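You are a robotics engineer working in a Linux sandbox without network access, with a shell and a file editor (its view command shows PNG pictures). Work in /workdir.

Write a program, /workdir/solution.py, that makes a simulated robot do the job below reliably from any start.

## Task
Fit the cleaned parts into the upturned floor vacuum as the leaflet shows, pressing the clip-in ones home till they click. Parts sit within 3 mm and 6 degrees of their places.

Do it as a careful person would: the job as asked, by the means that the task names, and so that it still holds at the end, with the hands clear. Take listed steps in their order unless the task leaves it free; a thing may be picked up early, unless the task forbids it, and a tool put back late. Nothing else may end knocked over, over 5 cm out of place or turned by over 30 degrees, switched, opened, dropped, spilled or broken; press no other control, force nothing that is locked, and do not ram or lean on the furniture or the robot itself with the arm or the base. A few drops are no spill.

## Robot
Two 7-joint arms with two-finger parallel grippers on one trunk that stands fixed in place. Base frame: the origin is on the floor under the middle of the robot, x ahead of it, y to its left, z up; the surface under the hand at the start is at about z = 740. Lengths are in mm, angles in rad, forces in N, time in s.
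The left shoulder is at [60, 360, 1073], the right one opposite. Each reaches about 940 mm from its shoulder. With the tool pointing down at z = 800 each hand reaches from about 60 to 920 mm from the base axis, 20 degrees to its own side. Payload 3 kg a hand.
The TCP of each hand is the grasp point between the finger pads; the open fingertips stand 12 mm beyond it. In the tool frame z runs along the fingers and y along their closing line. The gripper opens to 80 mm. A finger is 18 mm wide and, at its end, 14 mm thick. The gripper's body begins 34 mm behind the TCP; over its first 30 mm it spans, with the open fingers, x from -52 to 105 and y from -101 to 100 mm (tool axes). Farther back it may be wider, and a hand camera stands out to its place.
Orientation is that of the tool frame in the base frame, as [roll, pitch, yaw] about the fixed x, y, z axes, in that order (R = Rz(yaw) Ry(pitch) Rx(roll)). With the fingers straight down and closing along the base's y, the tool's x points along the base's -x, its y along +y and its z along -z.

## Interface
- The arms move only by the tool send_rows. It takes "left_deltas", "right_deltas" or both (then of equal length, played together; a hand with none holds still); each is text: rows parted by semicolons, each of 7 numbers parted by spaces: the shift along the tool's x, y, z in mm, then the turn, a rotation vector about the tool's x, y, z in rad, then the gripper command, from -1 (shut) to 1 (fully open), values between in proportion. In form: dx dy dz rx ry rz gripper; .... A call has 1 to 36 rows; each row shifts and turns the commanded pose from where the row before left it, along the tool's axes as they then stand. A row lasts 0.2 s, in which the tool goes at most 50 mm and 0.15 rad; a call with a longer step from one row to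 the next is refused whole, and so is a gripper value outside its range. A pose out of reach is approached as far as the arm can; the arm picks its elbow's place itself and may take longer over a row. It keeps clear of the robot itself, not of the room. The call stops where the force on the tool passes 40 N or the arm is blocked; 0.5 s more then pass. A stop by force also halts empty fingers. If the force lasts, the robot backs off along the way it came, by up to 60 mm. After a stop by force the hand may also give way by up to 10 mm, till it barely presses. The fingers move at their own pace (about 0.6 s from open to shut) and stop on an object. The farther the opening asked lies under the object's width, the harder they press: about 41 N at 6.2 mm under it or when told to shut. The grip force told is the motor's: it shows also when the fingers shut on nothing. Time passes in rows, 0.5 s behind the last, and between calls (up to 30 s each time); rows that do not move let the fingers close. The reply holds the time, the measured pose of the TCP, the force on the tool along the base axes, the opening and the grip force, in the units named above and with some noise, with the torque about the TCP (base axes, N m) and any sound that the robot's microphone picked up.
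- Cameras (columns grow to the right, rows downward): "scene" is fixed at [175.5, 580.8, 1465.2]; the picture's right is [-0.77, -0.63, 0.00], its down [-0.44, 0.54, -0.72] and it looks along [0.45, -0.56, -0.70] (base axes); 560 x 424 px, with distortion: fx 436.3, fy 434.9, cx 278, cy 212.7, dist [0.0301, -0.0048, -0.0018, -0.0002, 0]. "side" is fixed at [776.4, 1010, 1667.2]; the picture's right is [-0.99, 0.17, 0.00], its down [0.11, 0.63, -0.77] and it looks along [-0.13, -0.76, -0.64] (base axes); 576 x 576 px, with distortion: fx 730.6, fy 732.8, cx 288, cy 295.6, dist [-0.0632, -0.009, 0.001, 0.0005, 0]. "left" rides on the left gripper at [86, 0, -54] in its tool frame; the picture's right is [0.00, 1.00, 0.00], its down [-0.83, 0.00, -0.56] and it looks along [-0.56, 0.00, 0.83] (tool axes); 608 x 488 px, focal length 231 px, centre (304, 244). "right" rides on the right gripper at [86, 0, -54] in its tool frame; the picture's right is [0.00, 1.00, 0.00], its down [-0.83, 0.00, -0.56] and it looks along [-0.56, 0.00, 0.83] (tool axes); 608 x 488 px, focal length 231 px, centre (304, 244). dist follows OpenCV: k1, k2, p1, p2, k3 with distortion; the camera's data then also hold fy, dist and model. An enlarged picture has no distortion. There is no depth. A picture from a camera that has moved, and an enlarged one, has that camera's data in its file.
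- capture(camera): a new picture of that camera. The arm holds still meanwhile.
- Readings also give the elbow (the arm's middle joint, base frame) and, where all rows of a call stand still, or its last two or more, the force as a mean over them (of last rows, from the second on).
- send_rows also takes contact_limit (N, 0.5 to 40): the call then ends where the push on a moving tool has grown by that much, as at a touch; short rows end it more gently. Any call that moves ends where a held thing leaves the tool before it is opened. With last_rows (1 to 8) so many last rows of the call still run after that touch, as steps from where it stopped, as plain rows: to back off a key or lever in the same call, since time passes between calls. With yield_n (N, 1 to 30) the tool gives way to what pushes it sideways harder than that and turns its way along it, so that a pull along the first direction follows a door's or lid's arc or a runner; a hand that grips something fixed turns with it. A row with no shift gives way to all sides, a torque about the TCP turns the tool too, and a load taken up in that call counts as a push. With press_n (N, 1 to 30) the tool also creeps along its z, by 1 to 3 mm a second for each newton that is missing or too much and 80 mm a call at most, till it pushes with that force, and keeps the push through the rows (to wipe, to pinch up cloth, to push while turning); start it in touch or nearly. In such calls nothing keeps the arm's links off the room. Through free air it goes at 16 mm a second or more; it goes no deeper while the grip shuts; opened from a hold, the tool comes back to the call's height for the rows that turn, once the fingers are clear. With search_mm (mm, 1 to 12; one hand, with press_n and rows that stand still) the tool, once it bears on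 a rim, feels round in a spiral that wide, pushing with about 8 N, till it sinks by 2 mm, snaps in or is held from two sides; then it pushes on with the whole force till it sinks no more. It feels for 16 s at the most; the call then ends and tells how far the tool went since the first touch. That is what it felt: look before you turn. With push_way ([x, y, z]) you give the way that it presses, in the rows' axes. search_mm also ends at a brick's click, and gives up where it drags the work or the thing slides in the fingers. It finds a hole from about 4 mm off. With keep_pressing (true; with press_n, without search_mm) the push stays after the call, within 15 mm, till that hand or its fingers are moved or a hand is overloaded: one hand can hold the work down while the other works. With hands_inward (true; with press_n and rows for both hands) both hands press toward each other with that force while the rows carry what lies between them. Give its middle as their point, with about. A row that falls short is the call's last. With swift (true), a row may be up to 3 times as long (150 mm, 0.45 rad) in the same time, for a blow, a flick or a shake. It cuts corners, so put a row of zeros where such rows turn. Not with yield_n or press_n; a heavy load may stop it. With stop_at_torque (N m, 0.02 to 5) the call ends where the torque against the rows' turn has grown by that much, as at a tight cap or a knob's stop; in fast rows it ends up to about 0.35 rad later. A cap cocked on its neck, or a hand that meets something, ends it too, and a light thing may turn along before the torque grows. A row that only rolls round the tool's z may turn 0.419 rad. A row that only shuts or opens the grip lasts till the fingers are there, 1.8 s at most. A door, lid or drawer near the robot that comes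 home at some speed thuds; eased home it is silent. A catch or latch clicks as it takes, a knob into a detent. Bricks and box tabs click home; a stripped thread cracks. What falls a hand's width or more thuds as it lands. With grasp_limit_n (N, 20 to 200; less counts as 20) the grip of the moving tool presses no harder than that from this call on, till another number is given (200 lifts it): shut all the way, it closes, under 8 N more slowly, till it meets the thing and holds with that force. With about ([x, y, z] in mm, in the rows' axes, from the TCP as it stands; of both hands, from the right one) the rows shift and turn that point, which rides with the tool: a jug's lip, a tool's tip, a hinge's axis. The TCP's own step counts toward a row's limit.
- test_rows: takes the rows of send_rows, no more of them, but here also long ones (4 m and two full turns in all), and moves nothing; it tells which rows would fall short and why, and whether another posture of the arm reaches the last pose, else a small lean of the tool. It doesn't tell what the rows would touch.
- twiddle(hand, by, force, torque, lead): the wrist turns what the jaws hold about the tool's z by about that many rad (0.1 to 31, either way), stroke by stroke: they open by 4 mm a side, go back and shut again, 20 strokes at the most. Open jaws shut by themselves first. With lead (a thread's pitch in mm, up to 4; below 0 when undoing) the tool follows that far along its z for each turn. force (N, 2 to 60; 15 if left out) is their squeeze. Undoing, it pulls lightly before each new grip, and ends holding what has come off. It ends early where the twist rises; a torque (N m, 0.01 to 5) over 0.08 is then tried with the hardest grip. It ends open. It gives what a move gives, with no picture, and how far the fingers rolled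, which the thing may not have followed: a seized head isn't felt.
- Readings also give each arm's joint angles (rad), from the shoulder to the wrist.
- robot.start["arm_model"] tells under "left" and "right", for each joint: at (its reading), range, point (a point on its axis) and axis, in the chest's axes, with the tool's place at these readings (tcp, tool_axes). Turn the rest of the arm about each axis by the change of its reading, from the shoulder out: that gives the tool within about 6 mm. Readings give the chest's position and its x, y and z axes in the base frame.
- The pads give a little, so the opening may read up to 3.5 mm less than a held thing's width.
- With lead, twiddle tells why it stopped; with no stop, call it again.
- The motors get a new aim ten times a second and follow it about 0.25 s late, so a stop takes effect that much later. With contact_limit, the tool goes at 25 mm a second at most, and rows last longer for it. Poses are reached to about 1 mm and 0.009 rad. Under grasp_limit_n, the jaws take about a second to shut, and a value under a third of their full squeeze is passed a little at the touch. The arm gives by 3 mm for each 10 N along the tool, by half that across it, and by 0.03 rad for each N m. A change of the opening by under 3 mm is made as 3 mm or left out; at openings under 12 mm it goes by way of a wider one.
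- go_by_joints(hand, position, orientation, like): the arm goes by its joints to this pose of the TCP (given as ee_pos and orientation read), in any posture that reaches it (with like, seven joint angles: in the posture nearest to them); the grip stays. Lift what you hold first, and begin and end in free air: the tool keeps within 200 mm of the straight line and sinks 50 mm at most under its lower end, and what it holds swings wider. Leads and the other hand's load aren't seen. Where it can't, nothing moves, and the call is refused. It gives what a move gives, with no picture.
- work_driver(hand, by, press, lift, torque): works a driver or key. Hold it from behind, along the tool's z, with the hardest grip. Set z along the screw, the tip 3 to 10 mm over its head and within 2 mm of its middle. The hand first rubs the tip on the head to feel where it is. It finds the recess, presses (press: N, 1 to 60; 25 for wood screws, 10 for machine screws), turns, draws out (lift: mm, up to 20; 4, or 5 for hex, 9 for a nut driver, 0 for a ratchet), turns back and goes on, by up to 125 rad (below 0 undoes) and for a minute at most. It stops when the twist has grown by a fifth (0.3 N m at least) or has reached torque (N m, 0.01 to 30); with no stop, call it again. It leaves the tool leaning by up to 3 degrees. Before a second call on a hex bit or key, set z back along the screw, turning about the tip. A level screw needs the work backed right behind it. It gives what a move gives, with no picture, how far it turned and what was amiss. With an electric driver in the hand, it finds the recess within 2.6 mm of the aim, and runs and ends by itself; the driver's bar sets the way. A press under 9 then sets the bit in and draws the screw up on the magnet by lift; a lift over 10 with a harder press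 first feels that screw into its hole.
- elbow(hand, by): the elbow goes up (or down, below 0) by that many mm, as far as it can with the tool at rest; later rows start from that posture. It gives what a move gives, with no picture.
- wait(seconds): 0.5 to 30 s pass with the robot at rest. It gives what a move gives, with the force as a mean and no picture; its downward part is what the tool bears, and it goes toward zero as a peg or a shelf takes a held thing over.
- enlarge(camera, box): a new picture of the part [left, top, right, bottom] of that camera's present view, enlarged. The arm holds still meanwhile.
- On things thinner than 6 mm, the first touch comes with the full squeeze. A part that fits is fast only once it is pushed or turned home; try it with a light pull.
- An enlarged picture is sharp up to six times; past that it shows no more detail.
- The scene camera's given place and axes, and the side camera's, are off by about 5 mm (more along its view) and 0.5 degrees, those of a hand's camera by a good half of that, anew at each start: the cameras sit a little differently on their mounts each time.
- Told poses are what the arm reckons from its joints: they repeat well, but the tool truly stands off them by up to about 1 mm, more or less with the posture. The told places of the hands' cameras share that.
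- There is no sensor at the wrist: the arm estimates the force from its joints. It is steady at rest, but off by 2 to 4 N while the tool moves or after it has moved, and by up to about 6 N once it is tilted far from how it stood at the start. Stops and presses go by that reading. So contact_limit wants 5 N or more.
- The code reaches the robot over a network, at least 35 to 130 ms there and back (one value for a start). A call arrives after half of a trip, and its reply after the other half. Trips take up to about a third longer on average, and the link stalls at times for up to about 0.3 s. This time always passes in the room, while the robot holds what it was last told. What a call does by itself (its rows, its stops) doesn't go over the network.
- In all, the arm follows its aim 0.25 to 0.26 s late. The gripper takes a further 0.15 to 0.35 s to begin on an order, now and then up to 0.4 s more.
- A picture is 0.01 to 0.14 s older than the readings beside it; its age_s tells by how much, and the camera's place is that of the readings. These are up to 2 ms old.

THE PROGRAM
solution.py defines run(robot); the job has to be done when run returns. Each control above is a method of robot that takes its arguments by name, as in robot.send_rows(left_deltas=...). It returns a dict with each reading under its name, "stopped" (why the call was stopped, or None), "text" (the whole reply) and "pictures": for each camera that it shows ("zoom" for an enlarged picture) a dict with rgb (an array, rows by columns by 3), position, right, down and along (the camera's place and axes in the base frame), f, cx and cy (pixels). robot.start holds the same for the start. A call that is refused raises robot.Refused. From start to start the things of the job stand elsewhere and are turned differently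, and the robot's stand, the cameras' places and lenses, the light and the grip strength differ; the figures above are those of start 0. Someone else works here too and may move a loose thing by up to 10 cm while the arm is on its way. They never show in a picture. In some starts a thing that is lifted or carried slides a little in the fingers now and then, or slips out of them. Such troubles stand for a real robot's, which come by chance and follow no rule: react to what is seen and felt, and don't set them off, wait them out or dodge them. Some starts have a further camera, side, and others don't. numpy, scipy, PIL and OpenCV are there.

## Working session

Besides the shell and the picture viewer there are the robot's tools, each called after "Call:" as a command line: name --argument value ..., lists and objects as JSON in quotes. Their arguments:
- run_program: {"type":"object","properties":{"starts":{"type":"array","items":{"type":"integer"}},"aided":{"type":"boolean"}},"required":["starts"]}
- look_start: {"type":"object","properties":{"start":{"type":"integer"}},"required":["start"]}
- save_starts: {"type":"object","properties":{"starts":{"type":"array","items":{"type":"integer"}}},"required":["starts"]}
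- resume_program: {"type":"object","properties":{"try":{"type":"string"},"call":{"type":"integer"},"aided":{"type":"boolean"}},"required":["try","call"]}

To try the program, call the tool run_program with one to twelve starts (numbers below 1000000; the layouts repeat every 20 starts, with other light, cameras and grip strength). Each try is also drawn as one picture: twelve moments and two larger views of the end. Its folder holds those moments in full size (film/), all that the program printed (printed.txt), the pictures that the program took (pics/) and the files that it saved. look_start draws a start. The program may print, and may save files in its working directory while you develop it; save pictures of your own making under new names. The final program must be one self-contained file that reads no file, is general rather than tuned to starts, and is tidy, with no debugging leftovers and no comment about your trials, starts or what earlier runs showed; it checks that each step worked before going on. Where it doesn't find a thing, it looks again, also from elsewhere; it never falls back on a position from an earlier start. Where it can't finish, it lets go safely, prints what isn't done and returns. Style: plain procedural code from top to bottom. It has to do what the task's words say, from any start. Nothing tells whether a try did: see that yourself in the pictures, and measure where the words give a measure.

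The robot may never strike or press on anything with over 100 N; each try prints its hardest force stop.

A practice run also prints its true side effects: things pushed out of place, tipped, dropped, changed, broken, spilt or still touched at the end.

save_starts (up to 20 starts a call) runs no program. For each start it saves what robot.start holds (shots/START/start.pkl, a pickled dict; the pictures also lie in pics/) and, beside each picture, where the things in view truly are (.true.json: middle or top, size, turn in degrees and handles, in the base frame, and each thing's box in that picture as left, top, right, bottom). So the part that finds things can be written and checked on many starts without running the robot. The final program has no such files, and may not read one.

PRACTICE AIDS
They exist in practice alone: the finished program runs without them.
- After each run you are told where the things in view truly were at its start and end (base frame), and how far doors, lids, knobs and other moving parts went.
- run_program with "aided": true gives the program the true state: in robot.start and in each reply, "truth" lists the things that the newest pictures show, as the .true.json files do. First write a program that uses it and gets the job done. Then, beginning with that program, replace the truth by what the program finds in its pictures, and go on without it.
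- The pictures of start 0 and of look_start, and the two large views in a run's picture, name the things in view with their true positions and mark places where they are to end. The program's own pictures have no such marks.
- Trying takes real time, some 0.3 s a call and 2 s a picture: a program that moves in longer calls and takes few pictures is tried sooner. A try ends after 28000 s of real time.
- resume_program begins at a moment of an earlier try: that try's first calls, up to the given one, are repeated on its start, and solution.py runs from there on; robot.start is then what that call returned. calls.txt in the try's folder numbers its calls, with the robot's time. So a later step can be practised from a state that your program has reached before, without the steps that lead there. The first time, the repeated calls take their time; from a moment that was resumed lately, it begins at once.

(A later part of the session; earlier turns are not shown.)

View /workdir/tmp/a.png

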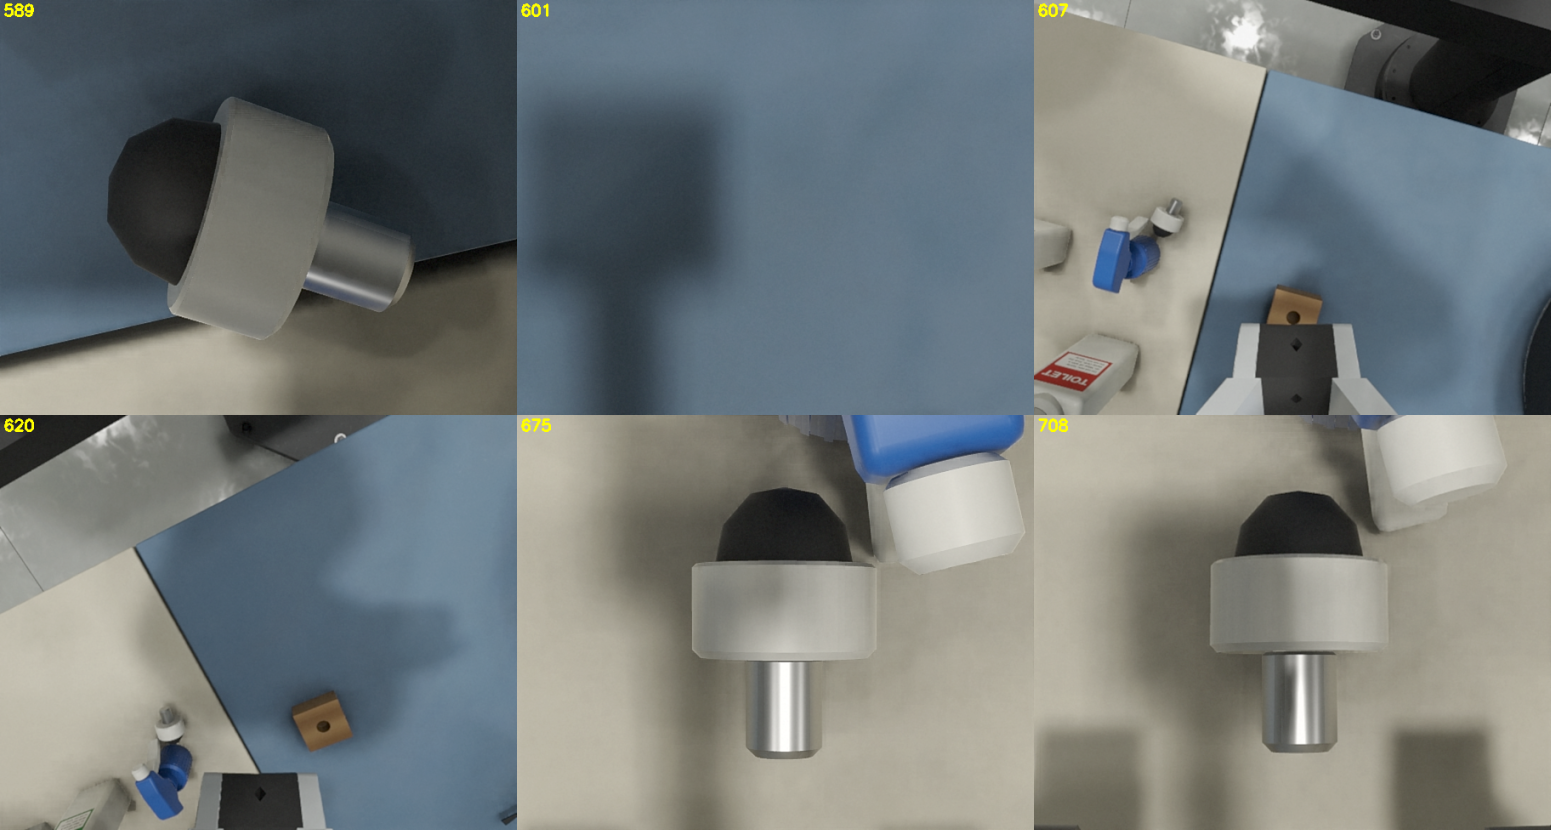

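```bash
cd /workdir && wc -l src/*.py dev/*.py && ls
```

```text
   121 src/a_head.py
   266 src/b_vision.py
   335 src/c_find.py
   130 src/d_move.py
   275 src/e_plan.py
   512 src/f_job.py
    48 dev/base.py
    11 dev/build.py
    34 dev/colstat.py
    19 dev/drop.py
    10 dev/ed.py
    64 dev/fit0.py
    14 dev/fit_ch.py
    64 dev/fit_parts.py
    69 dev/hooks.py
    12 dev/lg.py
    13 dev/mont.py
    12 dev/rec_survey.py
    21 dev/rect.py
    30 dev/rv.py
    20 dev/s1.py
    20 dev/s2.py
    20 dev/s3.py
    28 dev/s4.py
    49 dev/sim.py
    16 dev/simv.py
    12 dev/tp.py
    10 dev/truth_survey.py
    15 dev/x1.py
  2250 total
dev
pics
runs
shots
solution.py
src
start0
tmp
```

```bash
cd /workdir && cat src/a_head.py src/d_move.py
```

```text
"""Fits the loose parts into the upturned floor vacuum in the order of its leaflet.

Lengths are in mm and angles in degrees. Poses are 4 x 4 matrices. A part's own frame has its
origin under its middle and lies parallel to the chassis' frame once the part is fitted.
"""
import cv2
import numpy as np
from scipy.ndimage import gaussian_filter1d
from scipy.spatial import ConvexHull
from scipy.spatial.transform import Rotation


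# ---------------------------------------------------------------- poses and shapes

def shift(x=0.0, y=0.0, z=0.0):
    pose = np.eye(4)
    pose[:3, 3] = x, y, z
    return pose


def turn(axis, degrees):
    i, j = {"x": (1, 2), "y": (2, 0), "z": (0, 1)}[axis]
    pose = np.eye(4)
    pose[i, i] = pose[j, j] = np.cos(np.radians(degrees))
    pose[j, i] = np.sin(np.radians(degrees))
    pose[i, j] = -pose[j, i]
    return pose


def nudge(step):
    """The pose for a shift (mm) and a rotation vector (degrees)."""
    pose = shift(*step[:3])
    pose[:3, :3] = Rotation.from_rotvec(np.radians(step[3:])).as_matrix()
    return pose


def apply(pose, points):
    return np.asarray(points, float) @ pose[:3, :3].T + pose[:3, 3]


def inverse(pose):
    return np.linalg.inv(pose)


def angle_between(a, b):
    return np.degrees(np.arccos(np.clip((np.trace(a[:3, :3].T @ b[:3, :3]) - 1) / 2, -1, 1)))


def block(x, y, length, width, bottom, top, rounding=0.0):
    """The corners of a box with rounded edges."""
    octant = [[1, 0, 0], [0, 1, 0], [0, 0, 1], [.71, .71, 0], [.71, 0, .71], [0, .71, .71], [.58, .58, .58]]
    half = np.array([length, width, top - bottom]) / 2
    corner = half - rounding + rounding * np.array(octant if rounding else octant[:1])
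    signs = [(a, b, c) for a in (-1, 1) for b in (-1, 1) for c in (-1, 1)]
    return np.vstack([corner * s for s in signs]) + [x, y, (bottom + top) / 2]


def lathe(*profile, sides=36):
    """The corners of a body of revolution about z, from (radius, z) pairs."""
    around = np.linspace(0, 2 * np.pi, sides, endpoint=False)
    return np.vstack([np.c_[r * np.cos(around), r * np.sin(around), np.full(sides, z)] for r, z in profile])


def axle(radius, length, height):
    return apply(shift(z=height) @ turn("y", 90), lathe((radius, -length / 2), (radius, length / 2)))


def roller_shape(colour, *fins):
    return [("black", block(x, 0, 7, 28, 0, 28, 2)) for x in (-69.5, 69.5)] + [*fins, (colour, axle(10.5, 132, 14))]


def brush_shape():
    tuft = np.array([(r, s * w, z) for r, w in ((22, 1.6), (40, 4)) for s in (-1, 1) for z in (9.3, 10.7)])
    pieces = [("yellow", lathe((12, 0), (12, 13.5), (9, 16)))]
    for arm in (turn("z", a) for a in (0, 120, 240)):
        pieces += [("yellow", apply(arm, block(16.5, 0, 11, 4, 8.5, 11.5))), ("black", apply(arm, tuft))]
    return pieces


SHAPES = {
    "battery": [("blue", block(0, 0, 72, 30, 0, 21, 1.6))],
    "cover": [("black", block(0, 0, 86, 50, 0, 4, 1)), ("black", block(0, 0, 36, 12, 2, 14, 2))],
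    "rubber roller": roller_shape("green", ("green", block(0, 0, 126, 20, 4, 24, 1))),
    "bristle roller": roller_shape("red"),
    "guard": [("orange", block(0, y, 166, 10, 0, 12, 1.5)) for y in (-36, 36)]
    + [("orange", block(x, 0, 18, 66, 4.5, 12, 1.5)) for x in (-74, 74)]
    + [("orange", block(x, 0, 2.2, 66, 9, 11.2, 0.6)) for x in (-28, 28)],
    "cup": [("teal", block(0, 0, 118, 50, 0, 44, 0.8))],
    "filter": [("white", block(0, 0, 39, 42, 0, 35, 2))],
    "lid": [("teal", block(0, 0, 118, 50, 4.6, 12.8, 1.6)), ("teal", block(0, 0, 111, 43, 0, 5))],
    "wheel": [("black", block(0, 0, 30, 76, 0, 34, 2)), ("black", axle(28.6, 15, 32)),
              ("white", axle(17, 17, 32))],
    "brush": brush_shape(),
    "caster": [("white", lathe((11, 13), (12, 14), (12, 25), (11, 26))), ("steel", lathe((4, 0), (5, 1), (5, 13))),
               ("black", lathe((8.9, 26), (7.8, 30.3), (4.5, 33.7), (0.1, 34.9)))],
}

CHASSIS_RADIUS, DECK_HEIGHT = 135, 58
# The hollows in the deck: middle, length, width, and the heights of rim and floor.
POCKETS = [(-104, 8, 31.4, 77.4, 0, -34), (104, 8, 31.4, 77.4, 0, -34), (0, 85, 119.8, 51.8, 0, -35.5),
           (0, 8, 167.7, 83.7, 0, -3), (0, 8, 148, 62, -3, -27), (0, -64, 87.7, 51.7, 0, -3), (0, -64, 73.8, 31.9, -3, -24.5)]

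# The leaflet's order: the part, where it sits in the chassis or the cup, and how many turns of it look alike.
STEPS = [("battery", "chassis", (0, -64, -24.5), 2),
         ("cover", "chassis", (0, -64, -3), 2),
         ("rubber roller", "chassis", (0, 24.25, -27), 2),
         ("bristle roller", "chassis", (0, -8.25, -27), 2),
         ("guard", "chassis", (0, 8, -3), 2),
         ("cup", "chassis", (0, 85, -35.5), 1),
         ("filter", "cup", (35.8, 0, 2.4), 2),
         ("lid", "cup", (0, 0, 39.2), 1),
         ("wheel", "chassis", (-104, 8, -34), 2),
         ("wheel", "chassis", (104, 8, -34), 2),
         ("caster", "chassis", (0, -113, -13), 24),
         ("brush", "chassis", (-82, -78, 0), 3),
         ("brush", "chassis", (82, -78, 0), 3)]

HANDS = ("left", "right")
DOWN = turn("y", 180)
CAMERA_ON_TOOL = shift(86, 0, -54) @ turn("y", -34.22) @ turn("z", 90)
S = {}


# ---------------------------------------------------------------- the arms

def call(control, **arguments):
    reply = getattr(S["robot"], control)(**arguments)
    if "left_ee_pos" in reply and control != "test_rows":
        S["now"] = reply
        S["snaps"] += any(sound in str(reply.get("heard")) for sound in ("snap", "click"))
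    trace(control, arguments, reply)  #DEV
    return reply


def tool_of(hand):
    pose = shift(*(S["now"][hand + "_ee_pos"] + S["bias"][hand]))
    pose[:3, :3] = Rotation.from_euler("xyz", S["now"][hand + "_orientation"]).as_matrix()
    return S["offset"][hand] @ pose


def gap_of(hand):
    return S["now"][hand + "_finger_gap"]


def unit(vector):
    return vector / (np.linalg.norm(vector) + 1e-9)


def heading(vector):
    return np.degrees(np.arctan2(vector[1], vector[0]))


def wrapped(degrees, middle=0.0):
    return (degrees - middle + 180) % 360 - 180 + middle


def raised(pose, height):
    return shift(z=height) @ pose


def posture(hand, pose):
    """Estimates how the arm stands at a tool pose: points on its axis, the tool's unwound yaw, and the strain."""
    shoulder, axis = S["shoulder"][hand], pose[:3, 2]
    flange = pose[:3, 3] - 207 * axis
    forearm = radial = unit((flange - shoulder) * [1, 1, 0])
    for _ in range(4):
        out = unit(forearm - (forearm @ axis) * axis)
        wrist = flange - 88 * out
        span = np.linalg.norm(wrist - shoulder)
        way = (wrist - shoulder) / span
        slant = np.arccos(np.clip((span ** 2 + 393 ** 2 - 327 ** 2) / (2 * span * 393), -1, 1)) + 0.21
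        forearm = np.cos(slant) * way - np.sin(slant) * unit([0, 0, 1] - way[2] * way)
    middle = -45 if hand == "left" else 45
    roll = wrapped(np.degrees(np.arctan2(-pose[:3, 1] @ out, -pose[:3, 0] @ out)), middle)
    bend = np.degrees(np.arccos(np.clip(forearm @ axis, -1, 1))) * np.sign(out @ radial)
    margins = np.array([(712 - span) / 50, (span - 225) / 90, (158 - abs(roll - middle)) / 30, (bend - 12) / 20])
    strain = np.sum(np.clip(1 - margins, 0, None) ** 2) * 3 if margins.min() > 0 else np.inf
    yaw = wrapped(heading(pose[:3, 1]) - 90, heading(out) + roll)
    return np.array([flange, wrist, wrist - 90 * forearm, wrist - 180 * forearm]), yaw, strain


def between(hand, start, goal, step=45.0, sweep=7.5):
    """Poses from start to goal in even steps, turning the way round that the wrist allows."""
    first, last = posture(hand, start)[1], posture(hand, goal)[1]
    if angle_between(start, goal) < 20:
        last = wrapped(last, first)
    lean = turn("z", -first)[:3, :3] @ start[:3, :3]
    tilt = Rotation.from_matrix(lean.T @ turn("z", -last)[:3, :3] @ goal[:3, :3]).as_rotvec()
    way = goal[:3, 3] - start[:3, 3]
    count = int(max(np.linalg.norm(way) / step, (abs(last - first) + np.degrees(np.linalg.norm(tilt))) / sweep)) + 1
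    poses = []
    for share in np.arange(1, count + 1) / count:
        pose = shift(*(start[:3, 3] + share * way)) @ turn("z", first + share * (last - first))
        pose[:3, :3] = pose[:3, :3] @ lean @ Rotation.from_rotvec(share * tilt).as_matrix()
        poses.append(pose)
    return poses


def rows_along(hand, goals, step=45.0, sweep=7.5):
    poses = [tool_of(hand)]
    for goal in goals:
        poses += between(hand, poses[-1], goal, step, sweep)
    moves = [inverse(a) @ b for a, b in zip(poses, poses[1:])]
    return [np.r_[move[:3, 3], Rotation.from_matrix(move[:3, :3]).as_rotvec()] for move in moves]


def deltas(hand, rows):
    grip = S["opening"][hand] / 40 - 1
    return {hand + "_deltas": ";".join(" ".join(f"{value:.5f}" for value in (*row, grip)) for row in rows)}


def in_reach(hand, goals):
    try:
        reply = call("test_rows", **deltas(hand, rows_along(hand, goals, 400, 50)))
    except S["robot"].Refused:
        return False
    return "fall short" not in reply["text"]


def move(hand, *goals, step=45.0, **options):
    """Goes through the goals in straight lines. Returns why it stopped early, or None."""
    rows = rows_along(hand, goals, step) + [np.zeros(6)]
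    for first in range(0, len(rows), 36):
        stopped = call("send_rows", **deltas(hand, rows[first:first + 36]), **options)["stopped"]
        if stopped:
            return stopped
    return None


def set_opening(hand, opening):
    S["opening"][hand] = float(np.clip(opening, 0, 80))
    call("send_rows", **deltas(hand, [np.zeros(6)] * 3))


def look(hand, points=None):
    """A view from the hand's camera, enlarged to the given points where that makes it sharper."""
    tool, box = tool_of(hand), None
    if points is not None:
        pixels = project(S["lens"][hand], points, tool @ CAMERA_ON_TOOL @ S["mount"][hand])
        size = S["lens"][hand]["size"]
        low, high = np.clip(pixels.min(axis=0), 0, size), np.clip(pixels.max(axis=0), 0, size)
        half = size / 2 * np.clip(np.max((high - low + 12) / size), 1 / 6, 1)
        middle = np.clip((low + high) / 2, half, size - half)
        if half[0] < 0.45 * size[0]:
            box = [int(round(value)) for value in (*(middle - half), *(middle + half))]
    picture = call("enlarge", camera=hand, box=box)["pictures"]["zoom"] if box else call("capture", camera=hand)["pictures"][hand]
    record(picture, hand, tool, gap_of(hand))  #DEV
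    view = make_view(picture, hand, gap_of(hand))
    # The told places of tool and camera disagree by a millimetre or so; all is reckoned from the camera's.
    S["bias"][hand] = S["bias"][hand] + 0.4 * (view["tool"] - tool_of(hand))[:3, 3]
    return view
```

```bash
cd /workdir && cat src/f_job.py
```

```text
# ---------------------------------------------------------------- getting about and looking round

STATIONS = ((330, 420), (320, 180), (500, 270), (630, 110), (650, 380), (480, 540))
SIDE = {"left": 1, "right": -1}
TOUCH = 8


def way_to(hand, before, goal, maps, load=None):
    """The poses `before`, continued by the best route to the goal that the arm can follow; or None."""
    start = before[-1] if before else tool_of(hand)
    return next((before + way for way in routes(hand, start, goal, maps, load) if in_reach(hand, before + way)), None)


def travel(hand, goal, maps=None, load=None):
    """Takes the hand to a pose over the things on the table. Returns whether it got there."""
    way = way_to(hand, [], goal, maps or height_maps(), load)
    return bool(way) and not move(hand, *way) and np.linalg.norm(tool_of(hand)[:3, 3] - goal[:3, 3]) < 25


def park(hand):
    goal = shift(*(S["shoulder"][hand] + [270, SIDE[hand] * 200, 50])) @ DOWN
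    if not travel(hand, goal):
        move(hand, raised(tool_of(hand), max(0, goal[2, 3] - tool_of(hand)[2, 3])))
        try:
            call("go_by_joints", hand=hand, position=list(goal[:3, 3]),
                 orientation=list(Rotation.from_matrix(goal[:3, :3]).as_euler("xyz")), like=S["home"][hand])
        except S["robot"].Refused:
            print(f"The {hand} arm can't go back to its side.")


def use(hand):
    if S["active"] != hand:
        park(S["active"])
    S["active"] = hand


def both_hands():
    return sorted(HANDS, key=lambda hand: hand != S["active"])


def viewpoint(hand, target, distance, yaw, slant):
    """The tool's pose at which its camera looks at a point from the given distance, slant degrees off the vertical."""
    camera = shift(*target) @ turn("z", yaw) @ turn("y", -slant) @ shift(z=distance) @ turn("x", 180) @ turn("z", -90)
    return camera @ inverse(CAMERA_ON_TOOL)


def go_above(hand, x, y):
    use(hand)
    return travel(hand, viewpoint(hand, (x, y, S["table"] + 400), 0, 0, 10 + (x - 300) / 18))


def calibrate(hand, views):
    """Finds how the camera truly sits on the hand, and how this arm reckons, from views of the chassis."""
    use(hand)
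    chassis, centre = S["chassis"], S["chassis"][:3, 3]
    azimuth, far = heading(centre - S["shoulder"][hand]), len(views)
    for swing, slant, distance in ((0, 48, 300), (-60, 30, 200), (0, 16, 310), (60, 30, 200)):
        if travel(hand, viewpoint(hand, centre, distance, azimuth + swing, slant)):
            views.append(look(hand, apply(chassis, lathe((CHASSIS_RADIUS + 8, 0)))))
    q, support, _ = fit_outline(views, chassis_outline, lambda q, view: (chassis @ nudge(q[:6]), view["told"] @ nudge(q[6:])),
                                [8, 8, 5, .2, .2, 4, 3, 3, 3, .4, .4, .4], (7, 5, 3, 2, 1.2, 1))
    note("calibrated", hand, len(views), q, support, six(chassis @ nudge(q[:6])))  #DEV
    if support > 0.55 and len(views) > far + 1:
        if not S["calibrated"]:
            S["chassis"] = chassis @ nudge(q[:6])
            S["table"] = S["chassis"][2, 3] - DECK_HEIGHT
        S["mount"][hand], S["offset"][hand] = nudge(q[6:]), S["chassis"] @ inverse(chassis @ nudge(q[:6]))
        S["calibrated"].add(hand)


def look_closer(thing):
    """Checks a doubtful sighting on an enlarged picture from above it."""
    x, y = thing["pose"][:2, 3]
    hand = "left" if y > 0 else "right"
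    if go_above(hand, np.clip(x - 100, 320, 660), np.clip(y, -500, 500)):
        view = look(hand, np.vstack(pieces_at(thing["kind"], thing["pose"])))
        thing["pose"], thing["sure"] = refined([view], thing["kind"], thing["pose"], chassis_pieces())
        note("closer", thing["kind"], thing["pose"][:3, 3], thing["sure"])  #DEV


def missing_kinds():
    kinds = [step[0] for step in STEPS]
    for thing in S["things"]:
        kinds.remove(thing["kind"])
    return kinds


def find_parts(views):
    """Adds to the known things the missing ones that the views show on the table."""
    region = cv2.dilate(S["mat"], disc(100)) & (1 - footprint(chassis_pieces(), 4))
    found = [thing for kind in sorted(set(missing_kinds()))
             for thing in sightings(views, kind, S["table"], region, chassis_pieces())]
    for thing in sorted(found, key=lambda thing: -thing["sure"]):
        own = footprint(pieces_at(thing["kind"], thing["pose"]))
        if thing["kind"] in missing_kinds() and np.sum(own & footprint(others())) < 0.2 * own.sum():
            if 0.03 < thing["sure"] < 0.25:
                look_closer(thing)
            if thing["sure"] > 0.18:
                S["things"].append(thing)


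def find_again(kind):
    """Looks from several sides for a part near where it was last known, however it may lie. Returns whether it is found."""
    near, maps, views = S["last"][kind], height_maps(), []
    target = np.r_[near[:2], S["table"] + 40]
    for hand in sorted(HANDS, key=lambda hand: np.linalg.norm(S["shoulder"][hand] - target) + 80 * (hand != S["active"])):
        azimuth = heading(target - S["shoulder"][hand])
        for swing, slant in ((0, 4), (-75, 30), (0, 38), (75, 30), (-40, 22), (40, 22)):
            if len(views) < 4:
                use(hand)
                if travel(hand, lifted_clear(hand, viewpoint(hand, target, 280, azimuth + swing, slant), maps), maps):
                    views.append(look(hand, target + lathe((150, 0))))
    if not views:
        return False
    region = footprint([target + lathe((150, 0))]) & (1 - footprint(chassis_pieces(), 4))
    found = sightings(views, kind, S["table"], region, chassis_pieces()) if region.any() else []
    twins = [middle_of(kind, pose_of(thing)) for thing in S["things"] if thing["kind"] == kind]
    if len(views) > 1:
        found += tumbled_sightings(views, kind, tumbled_guesses(views, kind, near, known_heights()) + free_seats(kind)[:4])
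    found = [thing for thing in found if all(np.linalg.norm(middle_of(kind, thing["pose"]) - twin) > 15 for twin in twins)]
    best = max(found, key=lambda thing: thing["sure"], default={"sure": 0})
    note("again", kind, len(views), [(round(float(t["sure"]), 2), "astray" in t) for t in sorted(found, key=lambda t: -t["sure"])[:3]], describe(best))  #DEV
    if best["sure"] > 0.2:
        S["things"].append(best)
    return best["sure"] > 0.2


def lose(thing, point):
    """Forgets the pose of a part that isn't as expected, and looks for it anew."""
    S["things"] = [other for other in S["things"] if other is not thing]
    S["last"][thing["kind"]] = point
    S["stale"] = S["stale"] or not find_again(thing["kind"])


def survey():
    """Looks over the whole table and finds the chassis, the loose parts and all that is in the way."""
    S["clutter"] = np.full(MAP_CELLS, 300, np.float32)
    S["things"] = [thing for thing in S["things"] if "seat" in thing]
    aside = np.array([0, -35, 35])[[S["surveys"] % 3, -S["surveys"] % 3]]
    S["surveys"] += 1
    views = [look(hand) for hand in both_hands() for x, y in STATIONS + aside if go_above(hand, x, SIDE[hand] * y)]
    S["mat"] = find_mat(views)
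    chassis = find_chassis(views)
    if chassis is None:
        return
    S["chassis"] = chassis
    for hand in both_hands():
        if hand not in S["calibrated"]:
            calibrate(hand, [view for view in views if view["hand"] == hand])
    if len(S["calibrated"]) == len(HANDS):
        find_parts(views)
        S["clutter"], S["stale"] = map_clutter(views), False
        if any([find_again(kind) for kind in missing_kinds() if kind in S["last"]]):
            S["clutter"] = map_clutter(views)
    note("survey", six(S["chassis"]), " ".join(f"{t['kind']}:{t['sure']:.2f}@{t['pose'][0, 3]:.0f},{t['pose'][1, 3]:.0f}" for t in S["things"] if "seat" not in t), "MISSING" * bool(missing_kinds()), missing_kinds())  #DEV


# ---------------------------------------------------------------- handling a part

def look_at(hand, kind, pose):
    return look(hand, np.vstack(pieces_at(kind, pose)))


def holding(hand, grasp):
    return max(grasp["width"] - 5, 0.8) < gap_of(hand) < grasp["width"] + 4


def let_go(hand, grasp):
    set_opening(hand, opening_for(grasp, 3))
    move(hand, raised(tool_of(hand), 70))


def overlook(tool, kind, pose):
    """A pose with the tool's orientation from which its camera looks steeply down on a part."""
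    slant, length = np.clip(np.arcsin(tool[2, 0]), 0.28, 0.7), np.ptp(outline_points(kind), axis=0).max()
    eye = middle_of(kind, pose) - (110 + length / 2) * tool[:3, :3] @ [-np.sin(slant), 0, np.cos(slant)]
    return shift(*(eye - apply(tool, CAMERA_ON_TOOL[:3, 3]))) @ tool


def last_look(thing, hand, grasp, maps):
    """Makes a part's pose exact from close by. Returns whether it lies where the grasp was planned for."""
    kind, expected = thing["kind"], thing["pose"]
    tool = expected @ grasp["pose"]
    if not any(travel(hand, lifted_clear(hand, pose, maps), maps)
               for pose in (overlook(tool, kind, expected), raised(tool, 70))):
        return False
    pose, sure = refined([look_at(hand, kind, expected)], kind, expected, [] if "astray" in thing else chassis_pieces())
    note("last look", kind, pose[:3, 3] - expected[:3, 3], angle_between(expected, pose), sure)  #DEV
    if sure < (0.12 if S["failed"] else 0.25):
        lose(thing, middle_of(kind, expected))
        return False
    thing["pose"] = pose
    return apart(kind, pose, expected) < 6


def pick(plan):
    """Takes hold of a part and lifts it, noting how it lies in the hand. Returns whether that has worked."""
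    thing, hand, grasp = plan["thing"], plan["hand"], plan["grasp"]
    set_opening(hand, opening_for(grasp, 5))
    if not last_look(thing, hand, grasp, height_maps()):
        return False
    kind, pose = thing["kind"], thing["pose"]
    tool = pose @ grasp["pose"]
    tool = raised(tool, shortfall(tool, grasp, height_maps(thing)) * ("astray" in thing))
    before = shift(*(20 * unit([0, 0, 1] - tool[2, 1] * tool[:3, 1]))) @ tool
    if not travel(hand, raised(before, 25)):
        return False
    if not any(move(hand, goal, contact_limit=TOUCH) for goal in (before, tool)):
        set_opening(hand, 0)
        call("send_rows", **deltas(hand, [np.zeros(6)] * 2))
    if S["opening"][hand] == 0 and holding(hand, grasp):
        view = look_at(hand, kind, pose)
        off = inverse(tool) @ view["tool"]
        held = inverse(tool @ shift(off[0, 3], 0, off[2, 3])) @ pose
        ways = np.array([view["tool"][:3, :3].T @ unit(np.cross(view["tool"][:3, 1], [0, 0, 1])), [0, 1, 0]])
        q, support, _ = fit_outline([view], outline_of(kind), lambda q, view: (view["tool"] @ shift(*(q @ ways)) @ held, camera_of(view)),
                                    [1.5, 1], (4, 2.5, 1.5, 1))
        note("gripped", kind, gap_of(hand), six(off), "pushed", q, support)  #DEV
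        if support > 0.2:
            plan["held"] = shift(*(q * [abs(q[0]) > 1.2, 1] @ ways)) @ held
            plan["traced"] = traced_outline(view, kind, view["tool"] @ plan["held"])
            if not move(hand, raised(tool, 25), contact_limit=12):
                return True
    note("pick failed", gap_of(hand))  #DEV
    let_go(hand, grasp)
    lose(thing, middle_of(kind, pose))
    return False


def check_hold(plan):
    """Compares the held part with its look when gripped, for it may have slid. Returns whether its pose is known."""
    hand, (points, *rest) = plan["hand"], plan["traced"]
    view = look_at(hand, plan["thing"]["kind"], tool_of(hand) @ plan["held"])
    still, slid = (fit_outline([view], lambda *_: plan["traced"], lambda q, view: (view["tool"] @ nudge(q), camera_of(view)), *freedom)
                   for freedom in (([.25, .3, .25, .2, .3, .2], (2, 1.2)), ([4, .4, 4, .3, 5, .3], (7, 5, 3, 2, 1.2))))
    if max(still[1], slid[1]) < 0.4:
        starts = [np.array([x, 0, z, 0, pitch, 0]) for x, z, pitch in ((0, 8, 0), (0, 3, 12), (0, 3, -12), (6, 3, 0), (-6, 3, 0))]
        fits = [fit_outline([view], lambda *_: plan["traced"], lambda q, view: (view["tool"] @ nudge(start + q), camera_of(view)),
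                            [4, .4, 4, .3, 5, .3], (5, 3, 2, 1.2)) for start in starts]
        slid = max([slid] + [(start + q, *supports) for start, (q, *supports) in zip(starts, fits)], key=lambda fit: fit[1])
    q, support, _ = slid if slid[1] > still[1] + 0.17 else still
    note("held", plan["thing"]["kind"], "still", still[0][:3], still[1], "slid", slid[0][[0, 1, 2, 4]], slid[1], "SLID" * (q is slid[0]), "gap", gap_of(hand))  #DEV
    if support > 0.25:
        plan["held"], plan["traced"] = nudge(q) @ plan["held"], (apply(nudge(q), points), *rest)
    return support > 0.25


def follow_chassis(hand, hiding):
    """Fits the chassis anew as this hand's camera sees it. Returns whether it is still in its place."""
    pose, support, _ = fit_pose([look(hand)], "chassis", S["chassis"], [3, 3, 1, .2, .2, 1], (4, 3, 2, 1.2, 1), hiding)
    note("chassis", six(inverse(S["chassis"]) @ pose), support)  #DEV
    if support > 0.45:
        S["chassis"] = pose
    return support > 0.45


def down_of(hand):
    return (-tool_of(hand)[2, :3]).tolist()


def bear_down(hand, force, **search):
    """Presses straight down; with search_mm it feels its way off a rim and returns whether it has sunk in."""
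    reply = call("send_rows", **deltas(hand, [np.zeros(6)] * 8), press_n=force, push_way=down_of(hand), **search)
    return "sank" in str(reply["stopped"])


def hover(hand, goal):
    """Brings the tool to a pose more exactly than one move does."""
    for _ in range(4):
        if move(hand, goal, contact_limit=TOUCH) or np.linalg.norm((tool_of(hand) - goal)[:2, 3]) < 0.35:
            return


def put(plan, goal, seated):
    """Brings the held part down at a pose on the table or into a seat. Returns whether it is there."""
    thing, hand, grasp, kind = plan["thing"], plan["hand"], plan["grasp"], plan["thing"]["kind"]
    entry, seat = ENTRY[kind] * seated, inverse(S["chassis"]) @ goal
    outward = OUTWARD.get(kind, 0) * seated * S["chassis"][:3, 1]
    for _ in range(4):
        load = apply(plan["held"], outline_points(kind))
        if not travel(hand, raised(goal @ inverse(plan["held"]), entry + 24), height_maps(thing), load):
            return False
        if not holding(hand, grasp) or not check_hold(plan) and seated:
            return False
        if seated:
            if not follow_chassis(hand, others(thing) + pieces_at(kind, tool_of(hand) @ plan["held"])):
                S["stale"] = True
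                return False
            goal = S["chassis"] @ seat
        tool = shift(*(-0.6 * outward)) @ goal @ inverse(plan["held"])
        short = shortfall(tool, grasp, height_maps(thing)) * seated
        if short > MOST_FALL[kind] + 2:
            return False
        move(hand, raised(tool, entry + 14))
        if seated:
            hover(hand, raised(tool, entry + 3))
        move(hand, raised(tool, short - 0.5), contact_limit=TOUCH)
        enough = min(short + 3, max(entry - 2, 2.2, short + 1.5)) if seated else 10
        note("down", kind, "short", short, (tool_of(hand) - tool)[:3, 3], "enough", enough)  #DEV
        if seated and holding(hand, grasp) and tool_of(hand)[2, 3] - tool[2, 3] > enough and not (S["snaps"] or outward.any()):
            enough += 2 * (bear_down(hand, 9, search_mm=4) and kind != "lid")
            note("felt", kind, (tool_of(hand) - tool)[:3, 3])  #DEV
        if not holding(hand, grasp):
            return False
        if tool_of(hand)[2, 3] - tool[2, 3] <= enough or S["snaps"]:
            if outward.any():
                move(hand, raised(shift(*(1.9 * outward)) @ tool, tool_of(hand)[2, 3] - tool[2, 3]), contact_limit=TOUCH)
                note("outward", (tool_of(hand) - tool)[:3, 3], S["now"][hand + "_ft_force"])  #DEV
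            if goal is not thing["pose"]:
                thing.pop("astray", None)
            thing.update({"seat": seat} if seated else {"pose": goal, "shifted": thing.get("shifted", 0) + 1})
            return True
        move(hand, raised(tool_of(hand), entry + 15), contact_limit=20)
        if kind == "lid" and seated:
            # The slot for the cup's divider is hidden under the lid, so the other way round is tried next.
            plan["held"], thing["pose"] = plan["held"] @ turn("z", 180), thing["pose"] @ turn("z", 180)
            if grasp_cost(hand, dict(grasp, pose=inverse(plan["held"])), goal, height_maps(thing), MOST_FALL[kind] + 2) > 50:
                return False
    return False


def transfer(plan):
    """Picks a part up and puts it where the plan says, or else back. Returns whether the plan was met."""
    thing, hand = plan["thing"], plan["hand"]
    if not pick(plan):
        return False
    S["snaps"] = 0
    done = put(plan, plan["goal"], plan["seated"])
    placed = done or holding(hand, plan["grasp"]) and put(plan, thing["pose"], False)
    if not placed and holding(hand, plan["grasp"]):
        move(hand, raised(tool_of(hand), S["table"] - tool_of(hand)[2, 3]), contact_limit=TOUCH)
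    where = middle_of(thing["kind"], tool_of(hand) @ plan["held"])
    let_go(hand, plan["grasp"])
    if not placed:
        note("LOST", thing["kind"], where)  #DEV
        lose(thing, where)
    return done


def drag(plan):
    """Draws a part over the table under the fingertips. Returns whether the hand went all the way."""
    thing, hand = plan["thing"], plan["hand"]
    way = shift(*(plan["goal"] - thing["pose"])[:3, 3])
    set_opening(hand, 0)
    if not last_look(thing, hand, plan["grasp"], height_maps()):
        return False
    tool = thing["pose"] @ plan["grasp"]["pose"]
    if not travel(hand, raised(tool, 30)):
        return False
    move(hand, raised(tool, 1), contact_limit=TOUCH)
    bear_down(hand, 7)
    stopped = move(hand, way @ tool_of(hand), step=4, press_n=7, push_way=down_of(hand))
    note("dragged", way[:3, 3], tool_of(hand)[:3, 3] - tool[:3, 3], stopped)  #DEV
    move(hand, raised(tool_of(hand), 50))
    thing["pose"] = way @ thing["pose"]
    return not stopped


def press_at(hand, kind, tool):
    """Presses a part down with the fingertips, harder and harder till it clicks. Returns how far it stands proud."""
    def proud():
        note("pressed", kind, tool_of(hand)[:3, 3] - tool[:3, 3], S["now"][hand + "_ft_force"], S["snaps"])  #DEV
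        return tool_of(hand)[2, 3] - tool[2, 3]

    move(hand, raised(tool, ENTRY[kind] + 5))
    move(hand, raised(tool, 4), contact_limit=TOUCH)
    bear_down(hand, 10)
    if proud() > 3 and kind not in CLIP_IN and kind not in OUTWARD:
        bear_down(hand, 15, search_mm=3)
    for stage in range(4):
        height = proud()
        if kind not in CLIP_IN or S["snaps"] or height > 4 and stage > 1:
            return height
        move(hand, raised(tool, height + 4))
        move(hand, raised(tool, height - 1), contact_limit=TOUCH)
        if stage < 2:
            bear_down(hand, 30 if height < 4 else 15, **({"search_mm": 3} if stage or height > 4 else {}))
        else:
            note("pushed clip", kind)  #DEV
            move(hand, raised(tool_of(hand), -23 if stage == 2 else -19), step=8 if stage == 2 else 20)
    return proud()


def press_home(thing, hand):
    """Feels whether a part lies in its seat and presses a clip-in one till it clicks. Returns whether it is home."""
    kind, pose, maps = thing["kind"], pose_of(thing), height_maps(thing)
    spots, heights = PRESSES[kind], {}
    for index in [*range(len(spots)), *range(len(spots) - 1)]:
        if heights.get(index, np.inf) < 3:
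            continue
        presses = sorted(spots[index], key=lambda press: grasp_cost(hand, press, pose, maps, 20)
                         + angle_between(pose @ press["pose"], tool_of(hand)) / 90)
        set_opening(hand, presses[0]["width"])
        tool = next((tool for tool in (pose @ press["pose"] for press in presses) if travel(hand, raised(tool, 45))), None)
        if tool is not None:
            heights[index] = press_at(hand, kind, tool)
            move(hand, raised(tool, 50))
    if heights and max(heights.values()) < 3 and (S["snaps"] or kind not in CLIP_IN):
        return True
    note("NOT HOME", kind)  #DEV
    lose(thing, middle_of(kind, pose))
    return False


# ---------------------------------------------------------------- the job

def free_seats(kind):
    """The poses in which a part of this kind may end."""
    seated = [thing for thing in S["things"] if "seat" in thing]
    frames = {"chassis": S["chassis"], **{thing["kind"]: pose_of(thing) for thing in seated}}
    seats = [frames[base] @ shift(*place) @ turn("z", 360 * k / turns)
             for name, base, place, turns in STEPS if name == kind and base in frames for k in range(turns)]
    return [seat for seat in seats if all(np.linalg.norm((seat - pose_of(thing))[:3, 3]) > 5 for thing in seated)]


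def workable(plans):
    """The easiest of the plans that the arm can follow from end to end, or None."""
    for plan in sorted(plans, key=lambda plan: plan["cost"])[:12]:
        hand, thing, grip = plan["hand"], plan["thing"], plan["grasp"]["pose"]
        use(hand)
        way = way_to(hand, [], thing["pose"] @ grip, height_maps())
        if way and way_to(hand, way, plan["goal"] @ grip, height_maps(thing), apply(inverse(grip), outline_points(thing["kind"]))):
            return plan
        note("out of reach", hand, six(grip @ DOWN))  #DEV
    return None


def make_room(thing, loose):
    """A move that takes away a neighbour that keeps the hand from a part."""
    near = [other for other in loose if other is not thing and np.linalg.norm((other["pose"] - thing["pose"])[:2, 3]) < 150]
    for group in [[other] for other in near] + [near]:
        if ease_of_taking(thing, height_maps(thing, *group)) < ease_of_taking(thing, height_maps(thing)) - 3:
            for other in group:
                plan = None if other.get("shifted", 0) > 1 else workable(transfers(other, [], True))
                if plan:
                    return plan
    return None


def next_move(kind):
    """The next move toward a seat: straight there, to a stopover for a new grasp, or a step that makes room for the hand."""
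    loose, seats = [thing for thing in S["things"] if "seat" not in thing], free_seats(kind)
    wanted = [thing for thing in loose if thing["kind"] == kind]
    wanted = [thing for thing in wanted if "astray" in thing] or wanted
    plan = workable([plan for thing in wanted for plan in transfers(thing, seats, False) if plan["cost"] < 16])
    plan = plan or workable([plan for thing in wanted for plan in transfers(thing, seats, True)])
    for thing in wanted:
        plan = plan or make_room(thing, loose)
    return plan or workable([plan for thing in wanted for plan in drags(thing)])


def lies_in_seat(kind):
    """A part that has ended in a free seat without being known to, now entered as seated; or None."""
    for thing in S["things"]:
        for seat in free_seats(kind) if thing["kind"] == kind and "seat" not in thing else []:
            if apart(kind, thing["pose"], seat) < 5:
                thing["seat"] = inverse(S["chassis"]) @ seat
                return thing
    return None


def fit(kind):
    """Brings one part home, looking round again whenever things aren't as expected. Returns whether it is home."""
    S["failed"], S["snaps"], pressed, idle = [], 0, 0, 0
    for _ in range(16):
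        if S["stale"]:
            survey()
        thing = lies_in_seat(kind) if pressed < 2 else None
        plan = None if thing or S["stale"] else next_move(kind)
        if plan:
            note("=====", plan["thing"]["kind"], plan["hand"], six(plan["grasp"]["pose"] @ DOWN), plan["goal"][:3, 3], plan["seated"], plan["cost"], "DRAG" * ("drag" in plan))  #DEV
            pressed = 0
            if not (drag(plan) if "drag" in plan else transfer(plan)):
                S["failed"].append((plan["hand"], id(plan["grasp"])))
            elif plan["seated"]:
                thing = plan["thing"]
        elif not thing:
            note("NO PLAN", kind)  #DEV
            S["stale"], idle = True, idle + 1
            if idle > 1: return False  #DEV
            if idle > 3:
                break
        if thing:
            pressed += 1
            if press_home(thing, S["active"]):
                return True
    return False


def set_up(robot):
    S.clear()
    S.update(robot=robot, now=robot.start, opening=dict.fromkeys(HANDS, 80.0), mount=dict.fromkeys(HANDS, np.eye(4)),
             offset=dict.fromkeys(HANDS, np.eye(4)), bias=dict.fromkeys(HANDS, np.zeros(3)), balance={}, lens={}, shoulder={}, home={}, calibrated=set(), things=[], failed=[], snaps=0, surveys=0, last={},
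             stale=True, table=740.0, chassis=np.eye(4), clutter=np.full(MAP_CELLS, 300, np.float32), active="right")
    for hand in HANDS:
        joint = robot.start["arm_model"][hand]["point"][1]
        S["shoulder"][hand] = np.array(robot.start["chest position"]) + joint @ np.array(robot.start["chest axes"])
        S["home"][hand] = list(robot.start[hand + "_joint angles"])
        view = make_view(robot.start["pictures"][hand], hand, gap_of(hand))
        S["lens"][hand] = {"f": view["f"], "centre": view["centre"], "size": np.array(view["rgb"].shape[1::-1])}
    use("left")


def run(robot):
    set_up(robot)
    done = 0
    while done < len(STEPS) and fit(STEPS[done][0]):
        done += 1
    park(S["active"])
    print("All parts are fitted." if done == len(STEPS) else "Not fitted: " + ", ".join(step[0] for step in STEPS[done:]))
```

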